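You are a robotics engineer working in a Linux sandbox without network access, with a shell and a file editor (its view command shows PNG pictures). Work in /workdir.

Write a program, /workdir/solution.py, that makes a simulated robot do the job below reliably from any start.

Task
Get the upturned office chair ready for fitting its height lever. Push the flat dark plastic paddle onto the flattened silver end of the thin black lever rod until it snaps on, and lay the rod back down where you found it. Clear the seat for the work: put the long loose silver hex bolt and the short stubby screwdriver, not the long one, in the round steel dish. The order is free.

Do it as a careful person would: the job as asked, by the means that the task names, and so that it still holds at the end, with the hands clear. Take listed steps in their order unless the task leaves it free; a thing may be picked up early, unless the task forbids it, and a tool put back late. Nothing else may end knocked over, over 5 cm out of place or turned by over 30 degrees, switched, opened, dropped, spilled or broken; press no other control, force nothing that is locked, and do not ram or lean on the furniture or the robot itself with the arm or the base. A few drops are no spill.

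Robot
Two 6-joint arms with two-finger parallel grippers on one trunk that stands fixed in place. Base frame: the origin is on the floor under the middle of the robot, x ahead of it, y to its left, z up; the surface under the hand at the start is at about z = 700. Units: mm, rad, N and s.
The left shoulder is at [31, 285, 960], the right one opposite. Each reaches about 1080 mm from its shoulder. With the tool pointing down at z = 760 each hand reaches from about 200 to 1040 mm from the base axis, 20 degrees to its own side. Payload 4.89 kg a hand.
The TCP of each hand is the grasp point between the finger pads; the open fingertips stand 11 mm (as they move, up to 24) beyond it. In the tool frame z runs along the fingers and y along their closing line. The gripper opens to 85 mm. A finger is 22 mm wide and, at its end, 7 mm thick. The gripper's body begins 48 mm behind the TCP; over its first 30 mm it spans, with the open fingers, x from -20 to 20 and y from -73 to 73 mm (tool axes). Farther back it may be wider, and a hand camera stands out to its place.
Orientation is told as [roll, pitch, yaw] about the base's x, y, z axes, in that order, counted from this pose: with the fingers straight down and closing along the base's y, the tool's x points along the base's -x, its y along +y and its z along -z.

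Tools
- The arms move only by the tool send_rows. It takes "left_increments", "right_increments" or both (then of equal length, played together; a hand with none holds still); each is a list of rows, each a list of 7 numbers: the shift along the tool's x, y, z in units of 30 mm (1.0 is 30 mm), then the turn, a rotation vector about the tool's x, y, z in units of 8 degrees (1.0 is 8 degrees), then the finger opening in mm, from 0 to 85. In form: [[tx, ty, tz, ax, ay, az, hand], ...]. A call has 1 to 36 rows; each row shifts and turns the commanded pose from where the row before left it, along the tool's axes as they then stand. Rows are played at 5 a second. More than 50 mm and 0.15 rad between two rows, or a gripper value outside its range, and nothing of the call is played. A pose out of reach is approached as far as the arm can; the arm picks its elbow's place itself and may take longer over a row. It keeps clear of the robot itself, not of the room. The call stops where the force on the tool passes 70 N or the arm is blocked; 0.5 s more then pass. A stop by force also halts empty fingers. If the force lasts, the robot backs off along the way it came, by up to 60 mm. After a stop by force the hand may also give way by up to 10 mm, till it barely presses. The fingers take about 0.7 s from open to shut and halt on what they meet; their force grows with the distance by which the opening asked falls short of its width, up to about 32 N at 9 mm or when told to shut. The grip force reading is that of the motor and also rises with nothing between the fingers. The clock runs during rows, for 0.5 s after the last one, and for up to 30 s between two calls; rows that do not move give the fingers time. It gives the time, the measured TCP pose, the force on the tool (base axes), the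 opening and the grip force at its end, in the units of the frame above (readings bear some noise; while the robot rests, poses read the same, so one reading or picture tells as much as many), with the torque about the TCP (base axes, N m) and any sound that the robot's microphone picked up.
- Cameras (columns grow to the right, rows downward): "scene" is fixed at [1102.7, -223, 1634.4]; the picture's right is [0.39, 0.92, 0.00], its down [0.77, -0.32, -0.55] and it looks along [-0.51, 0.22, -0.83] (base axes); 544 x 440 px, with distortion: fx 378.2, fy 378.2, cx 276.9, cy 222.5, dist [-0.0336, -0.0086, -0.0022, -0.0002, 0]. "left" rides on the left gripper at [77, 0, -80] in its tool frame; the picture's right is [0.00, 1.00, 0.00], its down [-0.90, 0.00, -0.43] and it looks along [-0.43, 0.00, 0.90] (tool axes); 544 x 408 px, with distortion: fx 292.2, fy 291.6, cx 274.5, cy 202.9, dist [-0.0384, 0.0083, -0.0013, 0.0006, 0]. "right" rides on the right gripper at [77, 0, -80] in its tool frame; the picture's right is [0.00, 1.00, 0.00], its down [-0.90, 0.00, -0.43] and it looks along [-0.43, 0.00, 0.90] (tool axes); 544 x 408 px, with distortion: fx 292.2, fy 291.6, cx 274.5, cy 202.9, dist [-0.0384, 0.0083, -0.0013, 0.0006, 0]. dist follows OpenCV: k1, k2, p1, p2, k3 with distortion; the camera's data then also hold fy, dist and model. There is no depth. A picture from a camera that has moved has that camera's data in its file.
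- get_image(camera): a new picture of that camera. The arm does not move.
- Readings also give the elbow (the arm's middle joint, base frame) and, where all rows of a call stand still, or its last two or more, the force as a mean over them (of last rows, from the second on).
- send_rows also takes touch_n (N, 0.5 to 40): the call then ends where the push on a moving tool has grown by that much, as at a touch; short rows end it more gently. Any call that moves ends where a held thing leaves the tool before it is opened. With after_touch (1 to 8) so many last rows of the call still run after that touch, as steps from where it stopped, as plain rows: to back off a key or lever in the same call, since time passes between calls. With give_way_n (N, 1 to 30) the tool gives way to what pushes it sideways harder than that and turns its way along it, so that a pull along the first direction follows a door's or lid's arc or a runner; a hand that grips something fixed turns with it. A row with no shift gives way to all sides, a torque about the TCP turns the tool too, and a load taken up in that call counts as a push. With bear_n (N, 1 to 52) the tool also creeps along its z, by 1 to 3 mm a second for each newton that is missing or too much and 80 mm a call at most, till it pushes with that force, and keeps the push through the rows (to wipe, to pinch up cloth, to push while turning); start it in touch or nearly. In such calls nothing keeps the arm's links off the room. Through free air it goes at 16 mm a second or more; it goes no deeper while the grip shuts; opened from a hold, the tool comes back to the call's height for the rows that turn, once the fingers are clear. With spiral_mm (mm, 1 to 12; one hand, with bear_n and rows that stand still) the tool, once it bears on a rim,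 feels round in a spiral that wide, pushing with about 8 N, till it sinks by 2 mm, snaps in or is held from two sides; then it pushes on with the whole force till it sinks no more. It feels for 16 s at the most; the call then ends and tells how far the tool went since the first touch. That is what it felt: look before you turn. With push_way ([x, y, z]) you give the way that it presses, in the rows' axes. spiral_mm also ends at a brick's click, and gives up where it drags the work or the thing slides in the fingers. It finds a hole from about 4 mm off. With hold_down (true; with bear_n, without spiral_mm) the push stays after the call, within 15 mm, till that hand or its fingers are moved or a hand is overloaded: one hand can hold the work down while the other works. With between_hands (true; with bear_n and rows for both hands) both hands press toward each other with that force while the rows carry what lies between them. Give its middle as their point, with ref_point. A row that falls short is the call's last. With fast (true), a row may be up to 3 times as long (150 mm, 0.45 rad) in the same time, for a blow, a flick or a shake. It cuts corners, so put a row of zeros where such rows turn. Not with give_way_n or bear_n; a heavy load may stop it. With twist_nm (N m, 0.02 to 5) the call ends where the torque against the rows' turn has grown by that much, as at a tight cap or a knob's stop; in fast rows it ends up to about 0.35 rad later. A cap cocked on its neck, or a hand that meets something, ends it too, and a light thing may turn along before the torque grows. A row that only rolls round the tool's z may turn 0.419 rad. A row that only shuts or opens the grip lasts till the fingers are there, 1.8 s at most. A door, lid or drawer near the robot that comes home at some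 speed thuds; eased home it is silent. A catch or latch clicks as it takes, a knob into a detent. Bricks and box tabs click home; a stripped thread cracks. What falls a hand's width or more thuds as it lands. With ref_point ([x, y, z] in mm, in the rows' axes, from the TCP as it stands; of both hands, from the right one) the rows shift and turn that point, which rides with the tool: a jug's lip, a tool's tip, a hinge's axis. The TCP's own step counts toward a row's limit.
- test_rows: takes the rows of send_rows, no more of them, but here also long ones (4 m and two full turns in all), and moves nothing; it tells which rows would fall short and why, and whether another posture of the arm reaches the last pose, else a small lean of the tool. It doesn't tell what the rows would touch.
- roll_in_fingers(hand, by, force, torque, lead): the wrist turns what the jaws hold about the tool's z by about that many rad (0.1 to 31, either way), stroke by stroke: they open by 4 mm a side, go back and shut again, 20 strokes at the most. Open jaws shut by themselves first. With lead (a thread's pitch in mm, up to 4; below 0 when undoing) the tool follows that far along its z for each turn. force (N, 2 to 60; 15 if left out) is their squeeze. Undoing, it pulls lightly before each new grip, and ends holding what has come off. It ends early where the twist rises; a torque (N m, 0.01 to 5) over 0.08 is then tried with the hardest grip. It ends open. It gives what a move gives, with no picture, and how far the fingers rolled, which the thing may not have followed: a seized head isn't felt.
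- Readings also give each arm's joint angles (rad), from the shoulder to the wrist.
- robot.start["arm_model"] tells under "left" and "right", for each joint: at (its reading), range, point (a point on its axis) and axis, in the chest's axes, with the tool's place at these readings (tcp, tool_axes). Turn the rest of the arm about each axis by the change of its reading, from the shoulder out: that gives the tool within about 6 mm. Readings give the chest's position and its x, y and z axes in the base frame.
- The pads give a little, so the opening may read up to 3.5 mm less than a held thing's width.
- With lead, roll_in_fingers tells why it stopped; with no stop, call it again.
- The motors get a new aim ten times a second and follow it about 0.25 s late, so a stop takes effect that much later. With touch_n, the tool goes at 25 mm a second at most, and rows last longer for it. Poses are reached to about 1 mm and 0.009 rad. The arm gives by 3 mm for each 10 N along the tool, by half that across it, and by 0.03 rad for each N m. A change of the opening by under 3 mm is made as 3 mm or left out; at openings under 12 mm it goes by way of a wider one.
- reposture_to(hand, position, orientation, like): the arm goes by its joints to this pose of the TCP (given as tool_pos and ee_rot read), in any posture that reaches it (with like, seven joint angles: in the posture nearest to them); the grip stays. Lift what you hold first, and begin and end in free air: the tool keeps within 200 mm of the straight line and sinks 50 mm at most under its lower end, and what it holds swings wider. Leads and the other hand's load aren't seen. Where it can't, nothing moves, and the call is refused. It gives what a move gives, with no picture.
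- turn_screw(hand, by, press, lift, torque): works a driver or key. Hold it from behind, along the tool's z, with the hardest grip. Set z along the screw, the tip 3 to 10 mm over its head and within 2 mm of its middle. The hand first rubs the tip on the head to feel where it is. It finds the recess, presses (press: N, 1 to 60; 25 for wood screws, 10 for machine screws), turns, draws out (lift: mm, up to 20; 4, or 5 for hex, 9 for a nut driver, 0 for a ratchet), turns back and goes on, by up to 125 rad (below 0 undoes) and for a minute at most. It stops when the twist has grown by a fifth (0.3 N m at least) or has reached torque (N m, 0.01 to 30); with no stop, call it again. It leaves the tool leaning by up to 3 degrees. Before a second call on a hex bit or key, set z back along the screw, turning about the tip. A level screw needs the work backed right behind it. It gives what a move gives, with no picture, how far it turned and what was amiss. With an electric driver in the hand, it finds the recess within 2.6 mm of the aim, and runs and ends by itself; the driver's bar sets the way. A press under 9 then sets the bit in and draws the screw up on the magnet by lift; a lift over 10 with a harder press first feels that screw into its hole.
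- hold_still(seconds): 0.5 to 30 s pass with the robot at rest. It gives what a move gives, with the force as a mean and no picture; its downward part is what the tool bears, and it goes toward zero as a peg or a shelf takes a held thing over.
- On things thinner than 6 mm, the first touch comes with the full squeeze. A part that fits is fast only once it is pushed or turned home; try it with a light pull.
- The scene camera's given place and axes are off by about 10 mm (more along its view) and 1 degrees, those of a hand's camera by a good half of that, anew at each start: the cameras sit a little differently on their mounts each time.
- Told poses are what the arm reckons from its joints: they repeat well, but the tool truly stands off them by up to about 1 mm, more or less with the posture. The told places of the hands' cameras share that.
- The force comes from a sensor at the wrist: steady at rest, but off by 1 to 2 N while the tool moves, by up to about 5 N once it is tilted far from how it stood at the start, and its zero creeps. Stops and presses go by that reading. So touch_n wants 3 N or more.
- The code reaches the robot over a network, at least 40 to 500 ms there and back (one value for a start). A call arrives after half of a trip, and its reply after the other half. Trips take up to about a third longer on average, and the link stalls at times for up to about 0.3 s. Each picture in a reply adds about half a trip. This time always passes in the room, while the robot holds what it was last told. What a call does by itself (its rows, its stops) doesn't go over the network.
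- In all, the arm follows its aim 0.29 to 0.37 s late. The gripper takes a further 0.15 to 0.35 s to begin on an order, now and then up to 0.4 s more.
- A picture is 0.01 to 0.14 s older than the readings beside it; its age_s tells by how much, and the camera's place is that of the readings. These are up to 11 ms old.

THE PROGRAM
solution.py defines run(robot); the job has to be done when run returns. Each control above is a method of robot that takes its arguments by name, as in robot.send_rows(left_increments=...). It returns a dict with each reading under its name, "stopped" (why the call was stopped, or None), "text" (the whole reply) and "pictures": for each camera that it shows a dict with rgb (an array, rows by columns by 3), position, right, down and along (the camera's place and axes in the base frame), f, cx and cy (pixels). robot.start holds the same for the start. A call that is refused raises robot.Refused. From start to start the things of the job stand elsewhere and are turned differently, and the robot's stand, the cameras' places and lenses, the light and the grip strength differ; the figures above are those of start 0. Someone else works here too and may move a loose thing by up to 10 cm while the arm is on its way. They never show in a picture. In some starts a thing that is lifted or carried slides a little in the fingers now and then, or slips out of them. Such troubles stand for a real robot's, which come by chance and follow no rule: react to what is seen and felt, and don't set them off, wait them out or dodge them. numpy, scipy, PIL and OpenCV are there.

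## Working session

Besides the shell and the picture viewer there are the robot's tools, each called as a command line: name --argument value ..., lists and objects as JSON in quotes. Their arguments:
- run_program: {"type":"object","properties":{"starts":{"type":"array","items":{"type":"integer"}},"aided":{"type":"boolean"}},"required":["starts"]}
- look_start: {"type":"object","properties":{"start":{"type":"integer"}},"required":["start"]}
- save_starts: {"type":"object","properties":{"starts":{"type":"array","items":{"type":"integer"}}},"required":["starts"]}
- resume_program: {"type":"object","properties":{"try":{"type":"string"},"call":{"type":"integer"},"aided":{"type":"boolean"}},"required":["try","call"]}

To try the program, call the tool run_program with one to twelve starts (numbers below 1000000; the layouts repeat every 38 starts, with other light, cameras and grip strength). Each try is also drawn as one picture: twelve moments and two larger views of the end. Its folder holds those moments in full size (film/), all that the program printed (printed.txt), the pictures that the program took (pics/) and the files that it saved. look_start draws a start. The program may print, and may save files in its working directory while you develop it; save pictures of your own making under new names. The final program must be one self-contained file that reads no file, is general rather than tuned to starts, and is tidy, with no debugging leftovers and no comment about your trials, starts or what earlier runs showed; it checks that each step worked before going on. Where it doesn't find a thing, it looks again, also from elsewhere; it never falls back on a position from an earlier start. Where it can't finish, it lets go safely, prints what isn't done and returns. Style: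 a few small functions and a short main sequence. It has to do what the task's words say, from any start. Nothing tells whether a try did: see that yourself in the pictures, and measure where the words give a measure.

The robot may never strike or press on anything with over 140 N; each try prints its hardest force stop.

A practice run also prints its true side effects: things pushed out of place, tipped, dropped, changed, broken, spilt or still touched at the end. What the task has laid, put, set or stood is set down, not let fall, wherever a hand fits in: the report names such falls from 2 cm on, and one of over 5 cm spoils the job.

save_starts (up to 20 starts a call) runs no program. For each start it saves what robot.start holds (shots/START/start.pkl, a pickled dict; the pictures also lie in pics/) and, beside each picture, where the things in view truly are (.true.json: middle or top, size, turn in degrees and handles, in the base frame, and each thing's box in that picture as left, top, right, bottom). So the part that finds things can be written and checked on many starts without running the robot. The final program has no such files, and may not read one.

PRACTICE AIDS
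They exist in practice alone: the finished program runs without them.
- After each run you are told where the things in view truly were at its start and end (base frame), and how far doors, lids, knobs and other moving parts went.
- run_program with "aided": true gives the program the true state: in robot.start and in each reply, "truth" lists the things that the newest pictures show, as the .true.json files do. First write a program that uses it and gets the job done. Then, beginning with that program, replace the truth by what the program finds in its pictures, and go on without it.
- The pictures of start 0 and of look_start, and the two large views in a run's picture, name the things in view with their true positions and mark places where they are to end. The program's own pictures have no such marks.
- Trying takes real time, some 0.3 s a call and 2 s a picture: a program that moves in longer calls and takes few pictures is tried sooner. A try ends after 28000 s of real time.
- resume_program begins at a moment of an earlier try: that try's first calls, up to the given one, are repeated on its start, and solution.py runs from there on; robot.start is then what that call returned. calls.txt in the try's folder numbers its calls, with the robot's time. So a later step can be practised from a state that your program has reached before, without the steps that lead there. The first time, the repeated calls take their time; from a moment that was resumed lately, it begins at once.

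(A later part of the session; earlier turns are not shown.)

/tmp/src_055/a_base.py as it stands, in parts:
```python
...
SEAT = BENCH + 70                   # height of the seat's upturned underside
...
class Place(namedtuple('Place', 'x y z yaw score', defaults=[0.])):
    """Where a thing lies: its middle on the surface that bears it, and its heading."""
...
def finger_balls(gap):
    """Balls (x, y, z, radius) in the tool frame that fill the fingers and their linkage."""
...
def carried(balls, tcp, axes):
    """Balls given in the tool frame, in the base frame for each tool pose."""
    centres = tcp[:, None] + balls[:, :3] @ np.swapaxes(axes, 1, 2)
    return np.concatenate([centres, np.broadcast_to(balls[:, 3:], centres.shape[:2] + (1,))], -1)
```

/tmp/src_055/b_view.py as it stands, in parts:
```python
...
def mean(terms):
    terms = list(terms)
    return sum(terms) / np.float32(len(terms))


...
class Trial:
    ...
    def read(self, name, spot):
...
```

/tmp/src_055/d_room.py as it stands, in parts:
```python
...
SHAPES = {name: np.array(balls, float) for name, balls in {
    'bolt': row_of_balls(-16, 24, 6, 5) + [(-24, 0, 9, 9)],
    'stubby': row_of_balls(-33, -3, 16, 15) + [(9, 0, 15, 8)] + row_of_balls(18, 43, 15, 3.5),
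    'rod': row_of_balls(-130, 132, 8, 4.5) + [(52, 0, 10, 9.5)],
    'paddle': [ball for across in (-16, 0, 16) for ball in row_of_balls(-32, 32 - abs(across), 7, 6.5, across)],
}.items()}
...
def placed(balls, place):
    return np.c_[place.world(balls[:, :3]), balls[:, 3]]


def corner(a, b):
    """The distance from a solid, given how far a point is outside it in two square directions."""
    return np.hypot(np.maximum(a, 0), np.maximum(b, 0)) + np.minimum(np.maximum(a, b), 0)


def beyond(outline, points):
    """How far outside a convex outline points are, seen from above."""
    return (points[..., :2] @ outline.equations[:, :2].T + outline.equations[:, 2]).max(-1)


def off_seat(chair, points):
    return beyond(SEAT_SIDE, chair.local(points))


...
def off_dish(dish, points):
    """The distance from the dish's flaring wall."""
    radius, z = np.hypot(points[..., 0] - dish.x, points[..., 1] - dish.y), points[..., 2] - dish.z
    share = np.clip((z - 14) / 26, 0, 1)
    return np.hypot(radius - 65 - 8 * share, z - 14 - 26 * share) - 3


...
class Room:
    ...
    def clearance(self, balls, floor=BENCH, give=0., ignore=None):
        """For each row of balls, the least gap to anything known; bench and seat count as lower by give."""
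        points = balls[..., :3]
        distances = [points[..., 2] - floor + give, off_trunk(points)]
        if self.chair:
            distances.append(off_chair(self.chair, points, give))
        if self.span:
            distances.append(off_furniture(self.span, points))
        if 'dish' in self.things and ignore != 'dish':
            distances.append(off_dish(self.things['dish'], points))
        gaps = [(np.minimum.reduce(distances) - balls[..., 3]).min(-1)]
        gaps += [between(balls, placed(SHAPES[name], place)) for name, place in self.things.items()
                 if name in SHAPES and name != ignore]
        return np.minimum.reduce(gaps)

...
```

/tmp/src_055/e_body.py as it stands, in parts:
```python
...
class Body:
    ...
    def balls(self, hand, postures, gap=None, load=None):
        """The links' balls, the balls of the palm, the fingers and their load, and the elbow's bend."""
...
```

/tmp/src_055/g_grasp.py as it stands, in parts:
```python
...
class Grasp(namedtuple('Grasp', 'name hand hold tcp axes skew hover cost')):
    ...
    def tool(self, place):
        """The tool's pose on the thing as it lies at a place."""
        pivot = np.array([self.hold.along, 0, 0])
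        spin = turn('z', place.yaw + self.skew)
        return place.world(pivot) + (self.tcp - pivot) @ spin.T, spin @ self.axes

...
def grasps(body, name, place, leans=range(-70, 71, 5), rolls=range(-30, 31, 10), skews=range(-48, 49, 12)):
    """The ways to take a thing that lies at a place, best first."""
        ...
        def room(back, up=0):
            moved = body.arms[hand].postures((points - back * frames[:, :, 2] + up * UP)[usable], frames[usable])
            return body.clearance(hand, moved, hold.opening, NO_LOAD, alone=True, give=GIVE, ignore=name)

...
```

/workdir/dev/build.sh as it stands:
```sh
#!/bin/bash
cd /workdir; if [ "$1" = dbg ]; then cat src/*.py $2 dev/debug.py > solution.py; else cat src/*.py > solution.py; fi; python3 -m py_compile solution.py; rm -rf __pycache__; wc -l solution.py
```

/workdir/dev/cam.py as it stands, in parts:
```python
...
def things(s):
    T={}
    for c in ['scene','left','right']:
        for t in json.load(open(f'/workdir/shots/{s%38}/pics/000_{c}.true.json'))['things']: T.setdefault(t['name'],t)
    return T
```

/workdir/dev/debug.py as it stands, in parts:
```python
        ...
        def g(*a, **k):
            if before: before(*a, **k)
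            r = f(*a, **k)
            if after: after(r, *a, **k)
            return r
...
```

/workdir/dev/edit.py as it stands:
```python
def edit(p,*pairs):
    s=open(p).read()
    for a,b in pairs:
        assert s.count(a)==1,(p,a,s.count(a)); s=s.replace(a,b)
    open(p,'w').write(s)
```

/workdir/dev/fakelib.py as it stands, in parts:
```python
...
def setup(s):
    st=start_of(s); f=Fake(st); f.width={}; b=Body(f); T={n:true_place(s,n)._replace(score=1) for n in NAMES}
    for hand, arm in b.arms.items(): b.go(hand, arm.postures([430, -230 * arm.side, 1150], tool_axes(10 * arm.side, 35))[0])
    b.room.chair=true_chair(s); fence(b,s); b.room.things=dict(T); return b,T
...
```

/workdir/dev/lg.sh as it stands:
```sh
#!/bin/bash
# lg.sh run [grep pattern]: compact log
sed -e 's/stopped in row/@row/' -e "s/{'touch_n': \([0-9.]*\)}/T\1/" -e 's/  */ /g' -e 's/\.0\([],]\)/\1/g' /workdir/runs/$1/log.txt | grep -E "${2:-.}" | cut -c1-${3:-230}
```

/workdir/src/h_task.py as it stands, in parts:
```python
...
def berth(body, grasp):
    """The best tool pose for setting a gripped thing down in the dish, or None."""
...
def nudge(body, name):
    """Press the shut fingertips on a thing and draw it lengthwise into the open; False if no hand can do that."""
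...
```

```bash
cd /workdir && cat > dev/mc6.py <<'E'
exec(open('/workdir/dev/fakelib.py').read())
share=float(sys.argv[1]); name=sys.argv[2]; _oc=off_chair
def off_chair(chair, points, give):
    return _oc(chair, points, give*np.where(points[...,2].min(-1,keepdims=True)<SEAT-15, share, 1))
rng=np.random.default_rng(1); res=[]; last=[]
globals()['sweep']=lambda body,hand,name,tcp,axes,stroke,sink: last.append(np.degrees(np.arccos(-axes[2,2])))
t0=time.time()
for s in range(38):
    b,T=setup(s); chair=b.room.chair; b.robot.width={'left':0,'right':0}
    for lo,hi in ((-10,5),(5,20),(20,40)):
        b.room.things=dict(T)
        while True:
            t=rng.uniform(0,1); q=T[name].point*(1-t)+T['dish'].point*t+np.r_[rng.normal(0,45,2),0]
            p=Place(q[0],q[1],700,rng.uniform(-180,180)); balls=placed(SHAPES[name],p); m=(off_seat(chair,balls[:,:3])-balls[:,3]).min()
            if lo<m<hi and (off_dish(T['dish'],balls[:,:3])>balls[:,3]).all() and beyond(b.room.bench,p.point)<0: break
        b.room.things[name]=p
        gs=grasps(b,name,p); g=next((g for g in gs[:60] if berth(b,g)),None)
        real=99
        if g:
            tcp,ax=g.tool(p); balls=carried(finger_balls(g.hold.opening),tcp[None],ax[None])[0]
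            real=(corner(off_seat(chair,balls[:,:3]),balls[:,2]-SEAT+15)-balls[:,3]).min()
        n=bool(nudge(b,name)) if g is None else 1
        res.append((lo,m,g.cost if g else 999,n,real))
res=np.array(res)
for lo in (-10,5,20):
    r=res[res[:,0]==lo]; no=r[:,2]==999
    print(share,name,lo,'nograsp',no.mean().round(2),'neither',(no&(r[:,3]==0)).mean().round(2),'clips',(r[:,4]<-4).mean().round(2),round(time.time()-t0))
E
(timeout 550 python3 dev/mc6.py 1 bolt; timeout 250 python3 dev/mc6.py 1 stubby) & (timeout 550 python3 dev/mc6.py 0.5 bolt;  timeout 250 python3 dev/mc6.py 0.5 stubby); wait
```

```text
0.5 bolt -10 nograsp 0.11 neither 0.03 clips 0.0 296
0.5 bolt 5 nograsp 0.0 neither 0.0 clips 0.0 296
0.5 bolt 20 nograsp 0.0 neither 0.0 clips 0.0 296
1.0 bolt -10 nograsp 0.11 neither 0.0 clips 0.03 297
1.0 bolt 5 nograsp 0.0 neither 0.0 clips 0.05 297
1.0 bolt 20 nograsp 0.0 neither 0.0 clips 0.0 297
```

```bash
cd /workdir && python3 - <<'E'
exec(open('dev/edit.py').read())
edit('src/d_room.py', ('''        """For each row of balls, the least gap to anything known; bench and seat count as lower by give."""
''', '''        """For each row of balls, the least gap to anything known.

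        Bench and seat count as lower by give; for a row that reaches down past its rounded edge, the seat by half.
        """
'''), ('''            distances.append(off_chair(self.chair, points, give))
''', '''            past_edge = points[..., 2].min(-1, keepdims=True) < SEAT - 15
            distances.append(off_chair(self.chair, points, np.where(past_edge, give / 2, give)))
'''))
E
dev/build.sh dbg; (timeout 560 python3 dev/fake.py $(seq 0 18) > /tmp/fa.txt 2>&1 & timeout 560 python3 dev/fake.py $(seq 19 37) > /tmp/fb.txt 2>&1; wait); cat /tmp/fa.txt /tmp/fb.txt | wc -l; grep -hE 'FAIL|Error' /tmp/fa.txt /tmp/fb.txt | cut -c1-300; cat /tmp/fa.txt /tmp/fb.txt | sed -E 's/.*bolt:(.) [^|]*c([0-9]+) \| stubby:(.) [^|]*c([0-9]+).*/\2,\4/' | tr '\n' ' '
```

```text
1637 solution.py
38
58,17 18,16 20,18 7,15 20,13 35,89 20,35 12,17 20,35 21,17 19,17 20,48 21,13 21,19 20,15 82,36 10,13 21,14 51,71 19,48 51,16 17,37 25,16 19,36 11,17 21,55 57,25 38,23 16,33 19,17 60,20 21,17 24,12 22,55 15,19 31,15 21,14 45,10 
```

resume_program --try "059_start250" --call 50

```text
start 250: the program ran to its end; ended at 468 s after 152 calls; force stops 0; side effects: none; picture: runs/062_start250/film.png
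truly, at the start (base frame, mm): height lever rod middle [536.0, -124.0, 708.0], turned -90.0 degrees; hex bolt middle [1002.0, -103.0, 779.0], turned -35.0 degrees; steel parts dish middle [658.0, 17.0, 721.0], turned -44.0 degrees; stubby screwdriver middle [970.0, 15.0, 786.0], turned -40.0 degrees; lever paddle middle [591.0, -300.0, 707.0], turned -90.0 degrees; sponge middle [745.0, -410.0, 716.0]; parts drawer middle [617.0, -470.0, 591.0], slid to 0.0 (shut 0.0, open 330.0)
truly, at the end (base frame, mm): height lever rod middle [537.0, -125.0, 708.0], turned -90.0 degrees; hex bolt middle [671.0, 23.0, 719.0], turned 119.0 degrees; steel parts dish middle [658.0, 17.0, 721.0], turned -44.0 degrees; stubby screwdriver middle [637.0, 15.0, 730.0], turned -60.0 degrees
truly, parts that move: parts drawer slides from 0 (shut) to 330 (open) mm: 0 at the start, 0 to 0 on the way, 0 at the end; tool drawer slides from 0 (shut) to 330 (open) mm: 0 at the start, 0 to 0 on the way, 0 at the end; third castor wheel turns from 0 (shut) to 360 (open) degrees: 0 at the start, 0 to 0 on the way, 0 at the end; worn castor wheel turns from 0 (shut) to 360 (open) degrees: 0 at the start, 0 to 0 on the way, 0 at the end; tilt tension knob turns from 0 (shut) to 2160 (open) degrees: 720 at the start, 720 to 720 on the way, 720 at the end; gas lift socket turns from 0 (shut) to 12 (open) degrees: -0 at the start, -0 to -0 on the way, -0 at the end; lever keeper screw turns from 0 (shut) to 1080 (open) degrees: 0 at the start, 0 to 0 on the way, 0 at the end; keeper tab washer turns from 0 (shut) to 180 (open) degrees: -0 at the start, -0 to -0 on the way, -0 at the end
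```

```bash
cd /workdir && dev/lg.sh 062_start250 'PICK|PRINT|SWEEP' 160; dev/build.sh; awk 'length>120{print FILENAME": "FNR}' solution.py; md5sum solution.py
```

```text
#55 PICK bolt left tilt55 roll0 sk0 (0, 6, 58, 76, 90, 30.0) hv90 c82
#78 PICK stubby left tilt30 roll0 sk0 (-20, 15, 32, 52, 0, 0.0) hv90 c16
#103 PICK rod left tilt0 roll0 sk0 (-20, 7.2, 8, 30, 0, 0.0) hv90 c7
#111 PICK paddle right tilt10 roll0 sk0 (-12, 7, 46, 66, 0, 0.0) hv90 c11
PRINT Done.
1568 solution.py
c201790dbd8a804f3d9fa713f9efdf22  solution.py
```

run_program --starts '[251,252,253,254,255,256,257,258,259,260,261,262]'

```text
start 251: the program ran to its end; ended at 302 s after 138 calls; force stops 0; side effects: none; picture: runs/063_start251/film.png
truly, at the start (base frame, mm): height lever rod middle [536.0, -24.0, 708.0], turned -90.0 degrees; hex bolt middle [1011.0, 223.0, 779.0], turned -143.0 degrees; steel parts dish middle [600.0, 232.0, 721.0], turned -66.0 degrees; stubby screwdriver middle [988.0, 18.0, 786.0], turned 84.0 degrees; castor middle [843.0, 290.0, 1229.0], turned -90.0 degrees; third castor wheel middle [843.0, 287.0, 1245.0], turned to -0.0 degrees (shut 0.0, open 360.0); lever paddle middle [591.0, -200.0, 707.0], turned -90.0 degrees; sponge middle [745.0, -310.0, 716.0]; worn castor middle [941.0, -24.0, 1229.0], turned -90.0 degrees; worn castor wheel middle [941.0, -27.0, 1245.0], turned to -0.0 degrees (shut 0.0, open 360.0)
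truly, at the end (base frame, mm): height lever rod middle [537.0, -24.0, 708.0], turned -90.0 degrees; hex bolt middle [619.0, 232.0, 723.0], turned -94.0 degrees; steel parts dish middle [600.0, 232.0, 721.0], turned -66.0 degrees; stubby screwdriver middle [590.0, 226.0, 730.0], turned 95.0 degrees
truly, parts that move: third castor wheel turns from 0 (shut) to 360 (open) degrees: -0 at the start, -0 to -0 on the way, 0 at the end; worn castor wheel turns from 0 (shut) to 360 (open) degrees: -0 at the start, -0 to -0 on the way, 0 at the end; tool drawer slides from 0 (shut) to 330 (open) mm: 0 at the start, 0 to 0 on the way, 0 at the end; tilt tension knob turns from 0 (shut) to 2160 (open) degrees: 720 at the start, 720 to 720 on the way, 720 at the end; gas lift socket turns from 0 (shut) to 12 (open) degrees: -0 at the start, -0 to -0 on the way, -0 at the end; gas lift column slides from 0 (shut) to 100 (open) mm: 69.2 at the start, 69.2 to 69.4 on the way, 69.4 at the end; lever keeper screw turns from 0 (shut) to 1080 (open) degrees: 0 at the start, 0 to 0 on the way, 0 at the end; keeper tab washer turns from 0 (shut) to 180 (open) degrees: -0 at the start, -0 to -0 on the way, -0 at the end
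Done.

start 252: the program ran to its end; ended at 341 s after 136 calls; force stops 0; side effects: none; picture: runs/063_start252/film.png
truly, at the start (base frame, mm): height lever rod middle [536.0, -124.0, 708.0], turned -90.0 degrees; hex bolt middle [895.0, 230.0, 779.0], turned -27.0 degrees; steel parts dish middle [668.0, 110.0, 721.0], turned 9.0 degrees; stubby screwdriver middle [976.0, -11.0, 786.0], turned -169.0 degrees; castor middle [843.0, 190.0, 1229.0], turned -90.0 degrees; third castor wheel middle [843.0, 187.0, 1245.0], turned to -0.0 degrees (shut 0.0, open 360.0); lever paddle middle [591.0, -300.0, 707.0], turned -90.0 degrees; sponge middle [745.0, -410.0, 716.0]; cross-head screwdriver middle [1003.0, -294.0, 711.0], turned -22.0 degrees; worn castor middle [941.0, -124.0, 1229.0], turned -90.0 degrees; worn castor wheel middle [941.0, -127.0, 1245.0], turned to -0.0 degrees (shut 0.0, open 360.0)
truly, at the end (base frame, mm): height lever rod middle [537.0, -125.0, 708.0], turned -90.0 degrees; hex bolt middle [683.0, 119.0, 723.0], turned -31.0 degrees; steel parts dish middle [668.0, 110.0, 721.0], turned 9.0 degrees; stubby screwdriver middle [661.0, 104.0, 730.0], turned 45.0 degrees
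truly, parts that move: third castor wheel turns from 0 (shut) to 360 (open) degrees: -0 at the start, -0 to -0 on the way, -0 at the end; worn castor wheel turns from 0 (shut) to 360 (open) degrees: -0 at the start, -0 to -0 on the way, -0 at the end; tool drawer slides from 0 (shut) to 330 (open) mm: 0 at the start, 0 to 0 on the way, 0 at the end; tilt tension knob turns from 0 (shut) to 2160 (open) degrees: 720 at the start, 720 to 720 on the way, 720 at the end; gas lift socket turns from 0 (shut) to 12 (open) degrees: -0 at the start, -0 to -0 on the way, -0 at the end; lever keeper screw turns from 0 (shut) to 1080 (open) degrees: 0 at the start, 0 to 0 on the way, 0 at the end; keeper tab washer turns from 0 (shut) to 180 (open) degrees: -0 at the start, -0 to -0 on the way, -0 at the end; gas lift column slides from 0 (shut) to 100 (open) mm: 69.2 at the start, 69.2 to 69.4 on the way, 69.4 at the end
Done.

start 253: the program ran to its end; ended at 404 s after 198 calls; force stops 0; side effects: none; picture: runs/063_start253/film.png
truly, at the start (base frame, mm): height lever rod middle [436.0, -74.0, 708.0], turned -90.0 degrees; hex bolt middle [850.0, 170.0, 779.0], turned -177.0 degrees; steel parts dish middle [497.0, 281.0, 721.0], turned -21.0 degrees; stubby screwdriver middle [1011.0, -11.0, 786.0], turned -75.0 degrees; castor middle [743.0, 240.0, 1229.0], turned -90.0 degrees; third castor wheel middle [743.0, 237.0, 1245.0], turned to -0.0 degrees (shut 0.0, open 360.0); worn castor middle [841.0, -74.0, 1229.0], turned -90.0 degrees; worn castor wheel middle [841.0, -77.0, 1245.0], turned to -0.0 degrees (shut 0.0, open 360.0); lever paddle middle [491.0, -250.0, 707.0], turned -90.0 degrees; sponge middle [645.0, -360.0, 716.0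]; near left plate screw middle [907.0, 246.0, 767.0], turned -75.0 degrees; tilt tension knob middle [985.0, 247.0, 864.0], turned to 720.0 degrees (shut 0.0, open 2160.0); cross-head screwdriver middle [903.0, -244.0, 711.0], turned -22.0 degrees
truly, at the end (base frame, mm): height lever rod middle [437.0, -75.0, 708.0], turned -90.0 degrees; hex bolt middle [512.0, 276.0, 723.0], turned -136.0 degrees; steel parts dish middle [497.0, 281.0, 721.0], turned -21.0 degrees; stubby screwdriver middle [488.0, 289.0, 730.0], turned -112.0 degrees; castor middle [743.0, 240.0, 1229.0], turned -90.0 degrees; third castor wheel middle [743.0, 237.0, 1245.0], turned to -0.0 degrees (shut 0.0, open 360.0); spray bottle trigger middle [644.0, -716.0, 925.0], turned to -0.0 degrees (shut 0.0, open 20.0)
truly, parts that move: third castor wheel turns from 0 (shut) to 360 (open) degrees: -0 at the start, -0 to -0 on the way, -0 at the end; worn castor wheel turns from 0 (shut) to 360 (open) degrees: -0 at the start, -0 to -0 on the way, 0 at the end; tilt tension knob turns from 0 (shut) to 2160 (open) degrees: 720 at the start, 720 to 720 on the way, 720 at the end; tool drawer slides from 0 (shut) to 330 (open) mm: 0 at the start, 0 to 0 on the way, 0 at the end; gas lift socket turns from 0 (shut) to 12 (open) degrees: -0 at the start, -0 to -0 on the way, -0 at the end; gas lift column slides from 0 (shut) to 100 (open) mm: 69.2 at the start, 69.2 to 69.4 on the way, 69.4 at the end; keeper tab washer turns from 0 (shut) to 180 (open) degrees: -0 at the start, -0 to -0 on the way, -0 at the end; lever keeper screw turns from 0 (shut) to 1080 (open) degrees: 0 at the start, 0 to 0 on the way, 0 at the end
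Trouble: the paddle did not go on.
Done.

start 254: the program ran to its end; ended at 384 s after 146 calls; force stops 0; side effects: none; picture: runs/063_start254/film.png
truly, at the start (base frame, mm): height lever rod middle [468.0, -7.0, 708.0], turned -135.0 degrees; hex bolt middle [1026.0, -40.0, 779.0], turned -102.0 degrees; steel parts dish middle [763.0, 322.0, 721.0], turned 42.0 degrees; stubby screwdriver middle [980.0, -403.0, 786.0], turned -33.0 degrees; sponge middle [414.0, -357.0, 716.0]; cross-head screwdriver middle [679.0, -457.0, 711.0], turned -67.0 degrees; worn castor middle [755.0, -293.0, 1229.0], turned -135.0 degrees; worn castor wheel middle [753.0, -296.0, 1245.0], turned to -0.0 degrees (shut 0.0, open 360.0); lever paddle middle [383.0, -171.0, 707.0], turned -135.0 degrees; near right plate screw middle [929.0, -288.0, 767.0], turned -119.0 degrees
truly, at the end (base frame, mm): height lever rod middle [468.0, -6.0, 708.0], turned -135.0 degrees; hex bolt middle [764.0, 321.0, 723.0], turned -100.0 degrees; steel parts dish middle [763.0, 322.0, 721.0], turned 42.0 degrees; stubby screwdriver middle [746.0, 328.0, 730.0], turned 74.0 degrees; spray bottle trigger middle [161.0, -608.0, 925.0], turned to -0.0 degrees (shut 0.0, open 20.0); worn castor wheel middle [753.0, -296.0, 1245.0], turned to 0.0 degrees (shut 0.0, open 360.0); worn castor middle [755.0, -293.0, 1229.0], turned -135.0 degrees
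truly, parts that move: worn castor wheel turns from 0 (shut) to 360 (open) degrees: -0 at the start, -0 to -0 on the way, 0 at the end; spray bottle trigger turns from 0 (shut) to 20 (open) degrees: -0 at the start, -0 to -0 on the way, -0 at the end; third castor wheel turns from 0 (shut) to 360 (open) degrees: -0 at the start, -0 to -0 on the way, -0 at the end; tool drawer slides from 0 (shut) to 330 (open) mm: 0 at the start, 0 to 0 on the way, 0 at the end; spare castor wheel turns from 0 (shut) to 360 (open) degrees: -0 at the start, -0 to -0 on the way, -0 at the end; lever keeper screw turns from 0 (shut) to 1080 (open) degrees: 0 at the start, 0 to 0 on the way, 0 at the end; keeper tab washer turns from 0 (shut) to 180 (open) degrees: -0 at the start, -0 to -0 on the way, -0 at the end; gas lift socket turns from 0 (shut) to 12 (open) degrees: -0 at the start, -0 to -0 on the way, -0 at the end
Done.

start 255: the program ran to its end; ended at 410 s after 201 calls; force stops 0; side effects: none; picture: runs/063_start255/film.png
truly, at the start (base frame, mm): height lever rod middle [536.0, -24.0, 708.0], turned -90.0 degrees; hex bolt middle [1035.0, 21.0, 779.0], turned -64.0 degrees; steel parts dish middle [529.0, 95.0, 721.0], turned -99.0 degrees; stubby screwdriver middle [994.0, 174.0, 786.0], turned 106.0 degrees; castor middle [843.0, 290.0, 1229.0], turned -90.0 degrees; third castor wheel middle [843.0, 287.0, 1245.0], turned to -0.0 degrees (shut 0.0, open 360.0); lever paddle middle [591.0, -200.0, 707.0], turned -90.0 degrees; sponge middle [745.0, -310.0, 716.0]; worn castor middle [941.0, -24.0, 1229.0], turned -90.0 degrees; worn castor wheel middle [941.0, -27.0, 1245.0], turned to -0.0 degrees (shut 0.0, open 360.0)
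truly, at the end (base frame, mm): height lever rod middle [538.0, -24.0, 708.0], turned -90.0 degrees; hex bolt middle [544.0, 84.0, 722.0], turned -147.0 degrees; steel parts dish middle [529.0, 95.0, 721.0], turned -99.0 degrees; stubby screwdriver middle [515.0, 101.0, 730.0], turned -105.0 degrees
truly, parts that move: third castor wheel turns from 0 (shut) to 360 (open) degrees: -0 at the start, -0 to -0 on the way, -0 at the end; worn castor wheel turns from 0 (shut) to 360 (open) degrees: -0 at the start, -0 to -0 on the way, -0 at the end; tool drawer slides from 0 (shut) to 330 (open) mm: 0 at the start, 0 to 0 on the way, 0 at the end; lever keeper screw turns from 0 (shut) to 1080 (open) degrees: 0 at the start, 0 to 0 on the way, 0 at the end; keeper tab washer turns from 0 (shut) to 180 (open) degrees: -0 at the start, -0 to -0 on the way, -0 at the end; tilt tension knob turns from 0 (shut) to 2160 (open) degrees: 720 at the start, 720 to 720 on the way, 720 at the end; gas lift socket turns from 0 (shut) to 12 (open) degrees: -0 at the start, -0 to -0 on the way, -0 at the end; gas lift column slides from 0 (shut) to 100 (open) mm: 69.2 at the start, 69.2 to 69.4 on the way, 69.4 at the end
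Trouble: the left hand was stopped in row 20 (left hand): the held thing left the tool; the commanded pose is now the measured one.
Trouble: the left hand was stopped in row 5 (left hand): the held thing left the tool; the commanded pose is now the measured one.
Done.

start 256: the program ran to its end; ended at 388 s after 184 calls; force stops 0; side effects: none; picture: runs/063_start256/film.png
truly, at the start (base frame, mm): height lever rod middle [536.0, -124.0, 708.0], turned -90.0 degrees; hex bolt middle [896.0, 155.0, 779.0], turned -57.0 degrees; steel parts dish middle [637.0, 52.0, 721.0], turned 93.0 degrees; stubby screwdriver middle [1024.0, -93.0, 786.0], turned -115.0 degrees; lever paddle middle [591.0, -300.0, 707.0], turned -90.0 degrees; castor middle [843.0, 190.0, 1229.0], turned -90.0 degrees; third castor wheel middle [843.0, 187.0, 1245.0], turned to -0.0 degrees (shut 0.0, open 360.0); sponge middle [745.0, -410.0, 716.0]
truly, at the end (base frame, mm): height lever rod middle [537.0, -125.0, 708.0], turned -90.0 degrees; hex bolt middle [605.0, 128.0, 721.0], turned -94.0 degrees; steel parts dish middle [589.0, 137.0, 721.0], turned 91.0 degrees; stubby screwdriver middle [583.0, 138.0, 730.0], turned -15.0 degrees
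truly, parts that move: third castor wheel turns from 0 (shut) to 360 (open) degrees: -0 at the start, -0 to -0 on the way, -0 at the end; tool drawer slides from 0 (shut) to 330 (open) mm: 0 at the start, 0 to 0 on the way, 0 at the end; worn castor wheel turns from 0 (shut) to 360 (open) degrees: -0 at the start, -0 to -0 on the way, -0 at the end; tilt tension knob turns from 0 (shut) to 2160 (open) degrees: 720 at the start, 720 to 720 on the way, 720 at the end; gas lift socket turns from 0 (shut) to 12 (open) degrees: -0 at the start, -0 to -0 on the way, -0 at the end; gas lift column slides from 0 (shut) to 100 (open) mm: 69.2 at the start, 69.2 to 69.4 on the way, 69.4 at the end; lever keeper screw turns from 0 (shut) to 1080 (open) degrees: 0 at the start, 0 to 0 on the way, 0 at the end; keeper tab washer turns from 0 (shut) to 180 (open) degrees: -0 at the start, -0 to -0 on the way, -0 at the end
Trouble: the left hand was stopped in row 12 (left hand): the held thing left the tool; the commanded pose is now the measured one.
Trouble: the bolt has slipped out of the fingers.
Done.

start 257: the program ran to its end; ended at 318 s after 143 calls; force stops 0; side effects: none; picture: runs/063_start257/film.png
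truly, at the start (base frame, mm): height lever rod middle [586.0, -24.0, 708.0], turned -90.0 degrees; hex bolt middle [1000.0, 296.0, 779.0], turned 42.0 degrees; steel parts dish middle [685.0, 371.0, 721.0], turned -35.0 degrees; stubby screwdriver middle [1080.0, 155.0, 786.0], turned 5.0 degrees; lever paddle middle [641.0, -200.0, 707.0], turned -90.0 degrees; castor middle [893.0, 290.0, 1229.0], turned -90.0 degrees; third castor wheel middle [893.0, 287.0, 1245.0], turned to -0.0 degrees (shut 0.0, open 360.0); sponge middle [795.0, -310.0, 716.0]
truly, at the end (base frame, mm): height lever rod middle [587.0, -25.0, 708.0], turned -90.0 degrees; hex bolt middle [705.0, 371.0, 723.0], turned 58.0 degrees; steel parts dish middle [685.0, 371.0, 721.0], turned -35.0 degrees; stubby screwdriver middle [668.0, 376.0, 730.0], turned 29.0 degrees
truly, parts that move: third castor wheel turns from 0 (shut) to 360 (open) degrees: -0 at the start, -0 to -0 on the way, -0 at the end; tool drawer slides from 0 (shut) to 330 (open) mm: 0 at the start, 0 to 0 on the way, 0 at the end; worn castor wheel turns from 0 (shut) to 360 (open) degrees: 0 at the start, 0 to 0 on the way, 0 at the end; tilt tension knob turns from 0 (shut) to 2160 (open) degrees: 720 at the start, 720 to 720 on the way, 720 at the end; gas lift socket turns from 0 (shut) to 12 (open) degrees: -0 at the start, -0 to -0 on the way, -0 at the end; gas lift column slides from 0 (shut) to 100 (open) mm: 69.2 at the start, 69.2 to 69.4 on the way, 69.4 at the end; five-star base turns from 0 (shut) to 360 (open) degrees: -0 at the start, -0 to -0 on the way, -0 at the end; lever keeper screw turns from 0 (shut) to 1080 (open) degrees: 0 at the start, 0 to 0 on the way, 0 at the end
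Done.

start 258: the program ran to its end; ended at 392 s after 182 calls; force stops 0; side effects: none; picture: runs/063_start258/film.png
truly, at the start (base frame, mm): height lever rod middle [586.0, -24.0, 708.0], turned -90.0 degrees; hex bolt middle [1035.0, 25.0, 779.0], turned -104.0 degrees; steel parts dish middle [573.0, 263.0, 721.0], turned 149.0 degrees; stubby screwdriver middle [984.0, 352.0, 786.0], turned 77.0 degrees; lever paddle middle [641.0, -200.0, 707.0], turned -90.0 degrees; castor middle [893.0, 290.0, 1229.0], turned -90.0 degrees; third castor wheel middle [893.0, 287.0, 1245.0], turned to -0.0 degrees (shut 0.0, open 360.0); worn castor middle [991.0, -24.0, 1229.0], turned -90.0 degrees; sponge middle [795.0, -310.0, 716.0]; worn castor wheel middle [991.0, -27.0, 1245.0], turned to -0.0 degrees (shut 0.0, open 360.0)
truly, at the end (base frame, mm): height lever rod middle [588.0, -24.0, 708.0], turned -90.0 degrees; hex bolt middle [589.0, 255.0, 723.0], turned -120.0 degrees; steel parts dish middle [573.0, 263.0, 721.0], turned 149.0 degrees; stubby screwdriver middle [555.0, 272.0, 730.0], turned 30.0 degrees
truly, parts that move: third castor wheel turns from 0 (shut) to 360 (open) degrees: -0 at the start, -0 to -0 on the way, 0 at the end; worn castor wheel turns from 0 (shut) to 360 (open) degrees: -0 at the start, -0 to -0 on the way, -0 at the end; tool drawer slides from 0 (shut) to 330 (open) mm: 0 at the start, 0 to 0 on the way, 0 at the end; tilt tension knob turns from 0 (shut) to 2160 (open) degrees: 720 at the start, 720 to 720 on the way, 720 at the end; gas lift socket turns from 0 (shut) to 12 (open) degrees: -0 at the start, -0 to -0 on the way, -0 at the end; lever keeper screw turns from 0 (shut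) to 1080 (open) degrees: 0 at the start, 0 to 0 on the way, 0 at the end; keeper tab washer turns from 0 (shut) to 180 (open) degrees: -0 at the start, -0 to -0 on the way, -0 at the end; gas lift column slides from 0 (shut) to 100 (open) mm: 69.2 at the start, 69.2 to 69.4 on the way, 69.4 at the end
Trouble: the left hand was stopped in row 5 (left hand): the held thing left the tool; the commanded pose is now the measured one.
Trouble: the bolt does not sit between the fingers.
Done.

start 259: the program ran to its end; ended at 355 s after 142 calls; force stops 0; side effects: none; picture: runs/063_start259/film.png
truly, at the start (base frame, mm): height lever rod middle [486.0, -74.0, 708.0], turned -90.0 degrees; hex bolt middle [955.0, -41.0, 779.0], turned 34.0 degrees; steel parts dish middle [582.0, 153.0, 721.0], turned 159.0 degrees; stubby screwdriver middle [939.0, 119.0, 786.0], turned -65.0 degrees; sponge middle [695.0, -360.0, 716.0]; castor middle [793.0, 240.0, 1229.0], turned -90.0 degrees; third castor wheel middle [793.0, 237.0, 1245.0], turned to -0.0 degrees (shut 0.0, open 360.0); lever paddle middle [541.0, -250.0, 707.0], turned -90.0 degrees; cross-head screwdriver middle [953.0, -244.0, 711.0], turned -22.0 degrees; spare castor middle [824.0, -634.0, 724.0], turned -60.0 degrees; spray bottle middle [730.0, -710.0, 835.0], turned 10.0 degrees; spare castor wheel middle [812.0, -645.0, 724.0], turned to -0.0 degrees (shut 0.0, open 360.0); worn castor middle [891.0, -74.0, 1229.0], turned -90.0 degrees; worn castor wheel middle [891.0, -77.0, 1245.0], turned to -0.0 degrees (shut 0.0, open 360.0); tool drawer middle [567.0, 114.0, 591.0], slid to 0.0 (shut 0.0, open 330.0); hammer middle [905.0, -485.0, 716.0], turned -49.0 degrees
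truly, at the end (base frame, mm): height lever rod middle [487.0, -76.0, 708.0], turned -89.0 degrees; hex bolt middle [601.0, 150.0, 723.0], turned 43.0 degrees; steel parts dish middle [582.0, 153.0, 721.0], turned 159.0 degrees; stubby screwdriver middle [572.0, 166.0, 730.0], turned -104.0 degrees
truly, parts that move: third castor wheel turns from 0 (shut) to 360 (open) degrees: -0 at the start, -0 to -0 on the way, -0 at the end; spare castor wheel turns from 0 (shut) to 360 (open) degrees: -0 at the start, -0 to -0 on the way, -0 at the end; worn castor wheel turns from 0 (shut) to 360 (open) degrees: -0 at the start, -0 to -0 on the way, 0 at the end; tool drawer slides from 0 (shut) to 330 (open) mm: 0 at the start, 0 to 0 on the way, 0 at the end; tilt tension knob turns from 0 (shut) to 2160 (open) degrees: 720 at the start, 720 to 720 on the way, 720 at the end; gas lift socket turns from 0 (shut) to 12 (open) degrees: -0 at the start, -0 to -0 on the way, -0 at the end; gas lift column slides from 0 (shut) to 100 (open) mm: 69.2 at the start, 69.2 to 69.4 on the way, 69.4 at the end; keeper tab washer turns from 0 (shut) to 180 (open) degrees: -0 at the start, -0 to -0 on the way, -0 at the end
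Done.

start 260: the program ran to its end; ended at 305 s after 146 calls; force stops 0; side effects: none; picture: runs/063_start260/film.png
truly, at the start (base frame, mm): height lever rod middle [586.0, -124.0, 708.0], turned -90.0 degrees; hex bolt middle [1054.0, -107.0, 779.0], turned -155.0 degrees; steel parts dish middle [747.0, 58.0, 721.0], turned -92.0 degrees; stubby screwdriver middle [975.0, 153.0, 786.0], turned -160.0 degrees; lever paddle middle [641.0, -300.0, 707.0], turned -90.0 degrees; castor middle [893.0, 190.0, 1229.0], turned -90.0 degrees; third castor wheel middle [893.0, 187.0, 1245.0], turned to -0.0 degrees (shut 0.0, open 360.0); sponge middle [795.0, -410.0, 716.0]
truly, at the end (base frame, mm): height lever rod middle [585.0, -125.0, 708.0], turned -90.0 degrees; hex bolt middle [765.0, 59.0, 723.0], turned -122.0 degrees; steel parts dish middle [747.0, 58.0, 721.0], turned -92.0 degrees; stubby screwdriver middle [730.0, 55.0, 730.0], turned -90.0 degrees
truly, parts that move: third castor wheel turns from 0 (shut) to 360 (open) degrees: -0 at the start, -0 to -0 on the way, -0 at the end; tool drawer slides from 0 (shut) to 330 (open) mm: 0 at the start, 0 to 0 on the way, 0 at the end; worn castor wheel turns from 0 (shut) to 360 (open) degrees: -0 at the start, -0 to -0 on the way, -0 at the end; tilt tension knob turns from 0 (shut) to 2160 (open) degrees: 720 at the start, 720 to 720 on the way, 720 at the end; gas lift socket turns from 0 (shut) to 12 (open) degrees: -0 at the start, -0 to -0 on the way, -0 at the end; lever keeper screw turns from 0 (shut) to 1080 (open) degrees: 0 at the start, 0 to 0 on the way, 0 at the end; keeper tab washer turns from 0 (shut) to 180 (open) degrees: -0 at the start, -0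 to -0 on the way, -0 at the end; five-star base turns from 0 (shut) to 360 (open) degrees: -0 at the start, -0 to -0 on the way, -0 at the end
Done.

start 261: the program ran to its end; ended at 325 s after 139 calls; force stops 0; side effects: none; picture: runs/063_start261/film.png
truly, at the start (base frame, mm): height lever rod middle [536.0, -24.0, 708.0], turned -90.0 degrees; hex bolt middle [973.0, 406.0, 779.0], turned -120.0 degrees; steel parts dish middle [577.0, 162.0, 721.0], turned -37.0 degrees; stubby screwdriver middle [1022.0, 68.0, 786.0], turned 99.0 degrees; lever paddle middle [591.0, -200.0, 707.0], turned -90.0 degrees; castor middle [843.0, 290.0, 1229.0], turned -90.0 degrees; third castor wheel middle [843.0, 287.0, 1245.0], turned to -0.0 degrees (shut 0.0, open 360.0); sponge middle [745.0, -310.0, 716.0]; worn castor middle [941.0, -24.0, 1229.0], turned -90.0 degrees; worn castor wheel middle [941.0, -27.0, 1245.0], turned to -0.0 degrees (shut 0.0, open 360.0)
truly, at the end (base frame, mm): height lever rod middle [534.0, -26.0, 708.0], turned -90.0 degrees; hex bolt middle [591.0, 179.0, 723.0], turned -77.0 degrees; steel parts dish middle [577.0, 162.0, 721.0], turned -37.0 degrees; stubby screwdriver middle [566.0, 148.0, 730.0], turned -31.0 degrees
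truly, parts that move: third castor wheel turns from 0 (shut) to 360 (open) degrees: -0 at the start, -0 to -0 on the way, -0 at the end; worn castor wheel turns from 0 (shut) to 360 (open) degrees: -0 at the start, -0 to -0 on the way, -0 at the end; tool drawer slides from 0 (shut) to 330 (open) mm: 0 at the start, 0 to 0 on the way, 0 at the end; parts drawer slides from 0 (shut) to 330 (open) mm: 0 at the start, 0 to 0 on the way, 0 at the end; tilt tension knob turns from 0 (shut) to 2160 (open) degrees: 720 at the start, 720 to 720 on the way, 720 at the end; gas lift socket turns from 0 (shut) to 12 (open) degrees: -0 at the start, -0 to -0 on the way, -0 at the end; lever keeper screw turns from 0 (shut) to 1080 (open) degrees: 0 at the start, 0 to 0 on the way, 0 at the end; keeper tab washer turns from 0 (shut) to 180 (open) degrees: -0 at the start, -0 to -0 on the way, -0 at the end
Done.

start 262: the program ran to its end; ended at 328 s after 142 calls; force stops 0; side effects: none; picture: runs/063_start262/film.png
truly, at the start (base frame, mm): height lever rod middle [486.0, -74.0, 708.0], turned -90.0 degrees; hex bolt middle [849.0, 219.0, 779.0], turned -42.0 degrees; steel parts dish middle [596.0, 132.0, 721.0], turned 63.0 degrees; stubby screwdriver middle [965.0, -25.0, 786.0], turned 154.0 degrees; castor middle [793.0, 240.0, 1229.0], turned -90.0 degrees; third castor wheel middle [793.0, 237.0, 1245.0], turned to -0.0 degrees (shut 0.0, open 360.0); lever paddle middle [541.0, -250.0, 707.0], turned -90.0 degrees; sponge middle [695.0, -360.0, 716.0]; worn castor middle [891.0, -74.0, 1229.0], turned -90.0 degrees; worn castor wheel middle [891.0, -77.0, 1245.0], turned to -0.0 degrees (shut 0.0, open 360.0)
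truly, at the end (base frame, mm): height lever rod middle [487.0, -75.0, 708.0], turned -90.0 degrees; hex bolt middle [613.0, 136.0, 723.0], turned -47.0 degrees; steel parts dish middle [596.0, 132.0, 721.0], turned 63.0 degrees; stubby screwdriver middle [581.0, 136.0, 730.0], turned 104.0 degrees
truly, parts that move: third castor wheel turns from 0 (shut) to 360 (open) degrees: -0 at the start, -0 to -0 on the way, -0 at the end; worn castor wheel turns from 0 (shut) to 360 (open) degrees: -0 at the start, -0 to -0 on the way, -0 at the end; tool drawer slides from 0 (shut) to 330 (open) mm: 0 at the start, 0 to 0 on the way, 0 at the end; tilt tension knob turns from 0 (shut) to 2160 (open) degrees: 720 at the start, 720 to 720 on the way, 720 at the end; gas lift socket turns from 0 (shut) to 12 (open) degrees: -0 at the start, -0 to -0 on the way, -0 at the end; gas lift column slides from 0 (shut) to 100 (open) mm: 69.2 at the start, 69.2 to 69.4 on the way, 69.4 at the end; lever keeper screw turns from 0 (shut) to 1080 (open) degrees: 0 at the start, 0 to 0 on the way, 0 at the end; keeper tab washer turns from 0 (shut) to 180 (open) degrees: -0 at the start, -0 to -0 on the way, -0 at the end
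Done.
```

```bash
cd /workdir && python3 - <<'E'
import glob, json, numpy as np, cv2
tiles=[]
for d in sorted(glob.glob('runs/063_start*')):
    f=sorted(glob.glob(d+'/film/*.png'))[-1]; im=cv2.imread(f)
    im=cv2.resize(im,(400,int(400*im.shape[0]/im.shape[1])),interpolation=cv2.INTER_AREA)[:320]
    im=np.pad(im,((0,320-len(im)),(0,0),(0,0)))
    cv2.putText(im,d[-3:],(5,22),0,0.8,(0,255,255),2); tiles.append(im)
cv2.imwrite('v/ends063.png',np.vstack([np.hstack(tiles[i:i+4]) for i in (0,4,8)]))
E
cmp solution.py runs/063_start262/solution.py && echo same
```

```text
same
```

View /workdir/v/ends063.png

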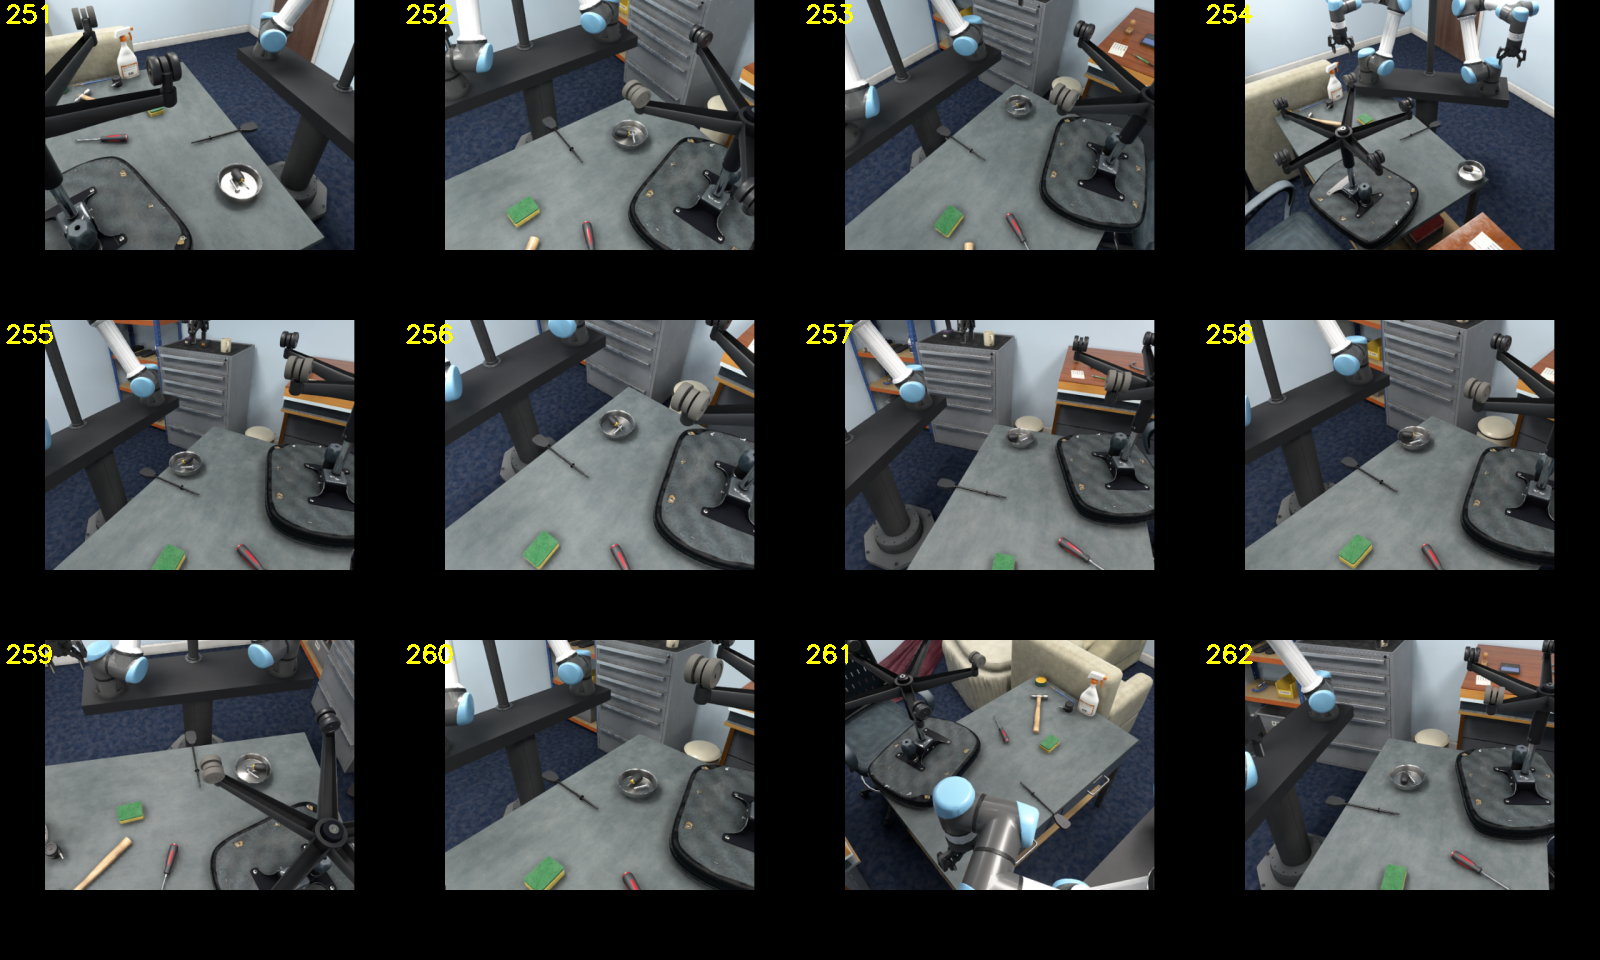

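View /workdir/runs/063_start256/film.png

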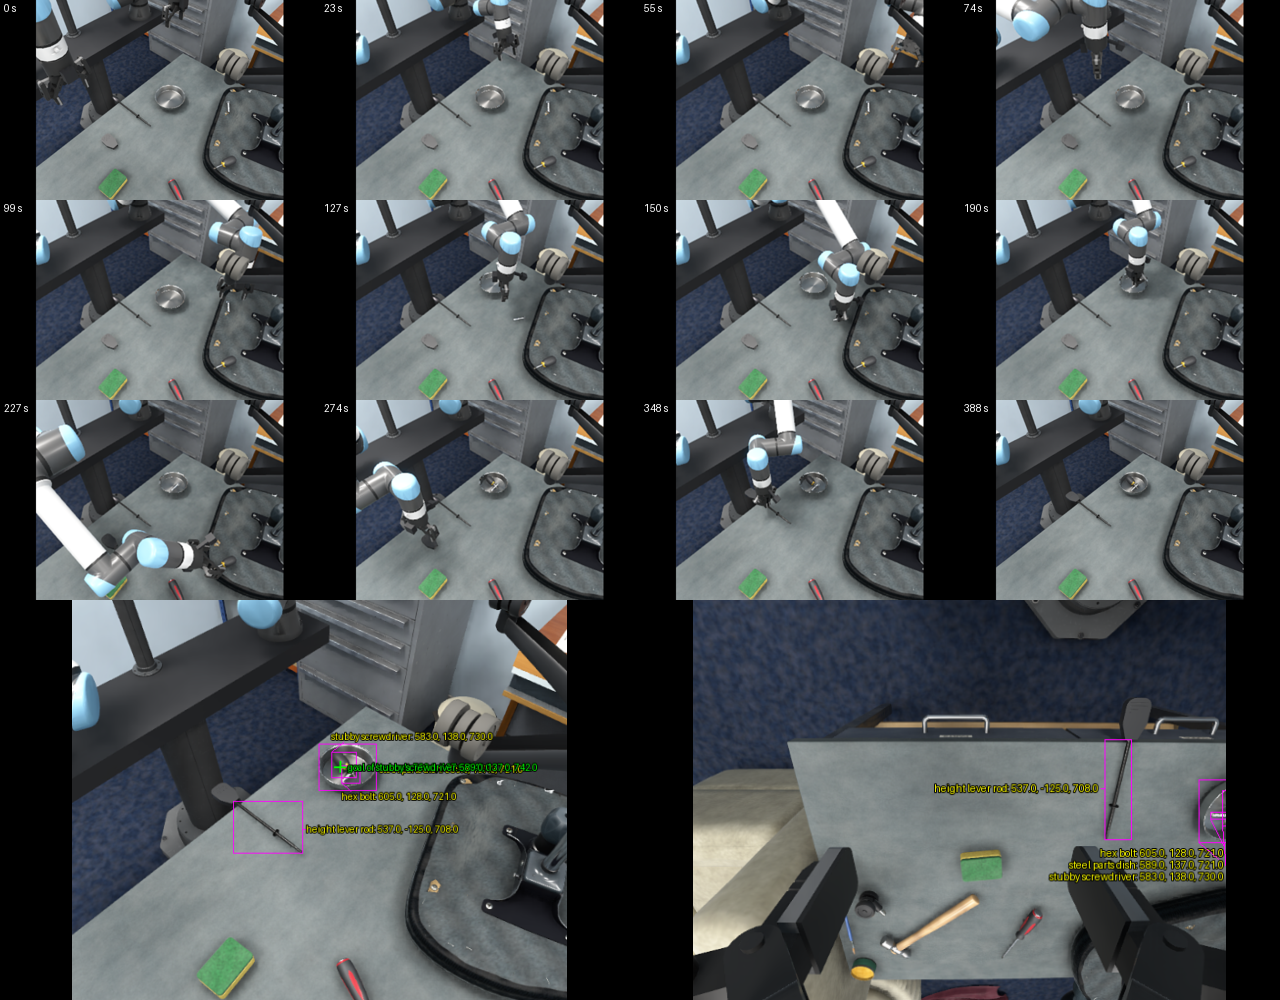

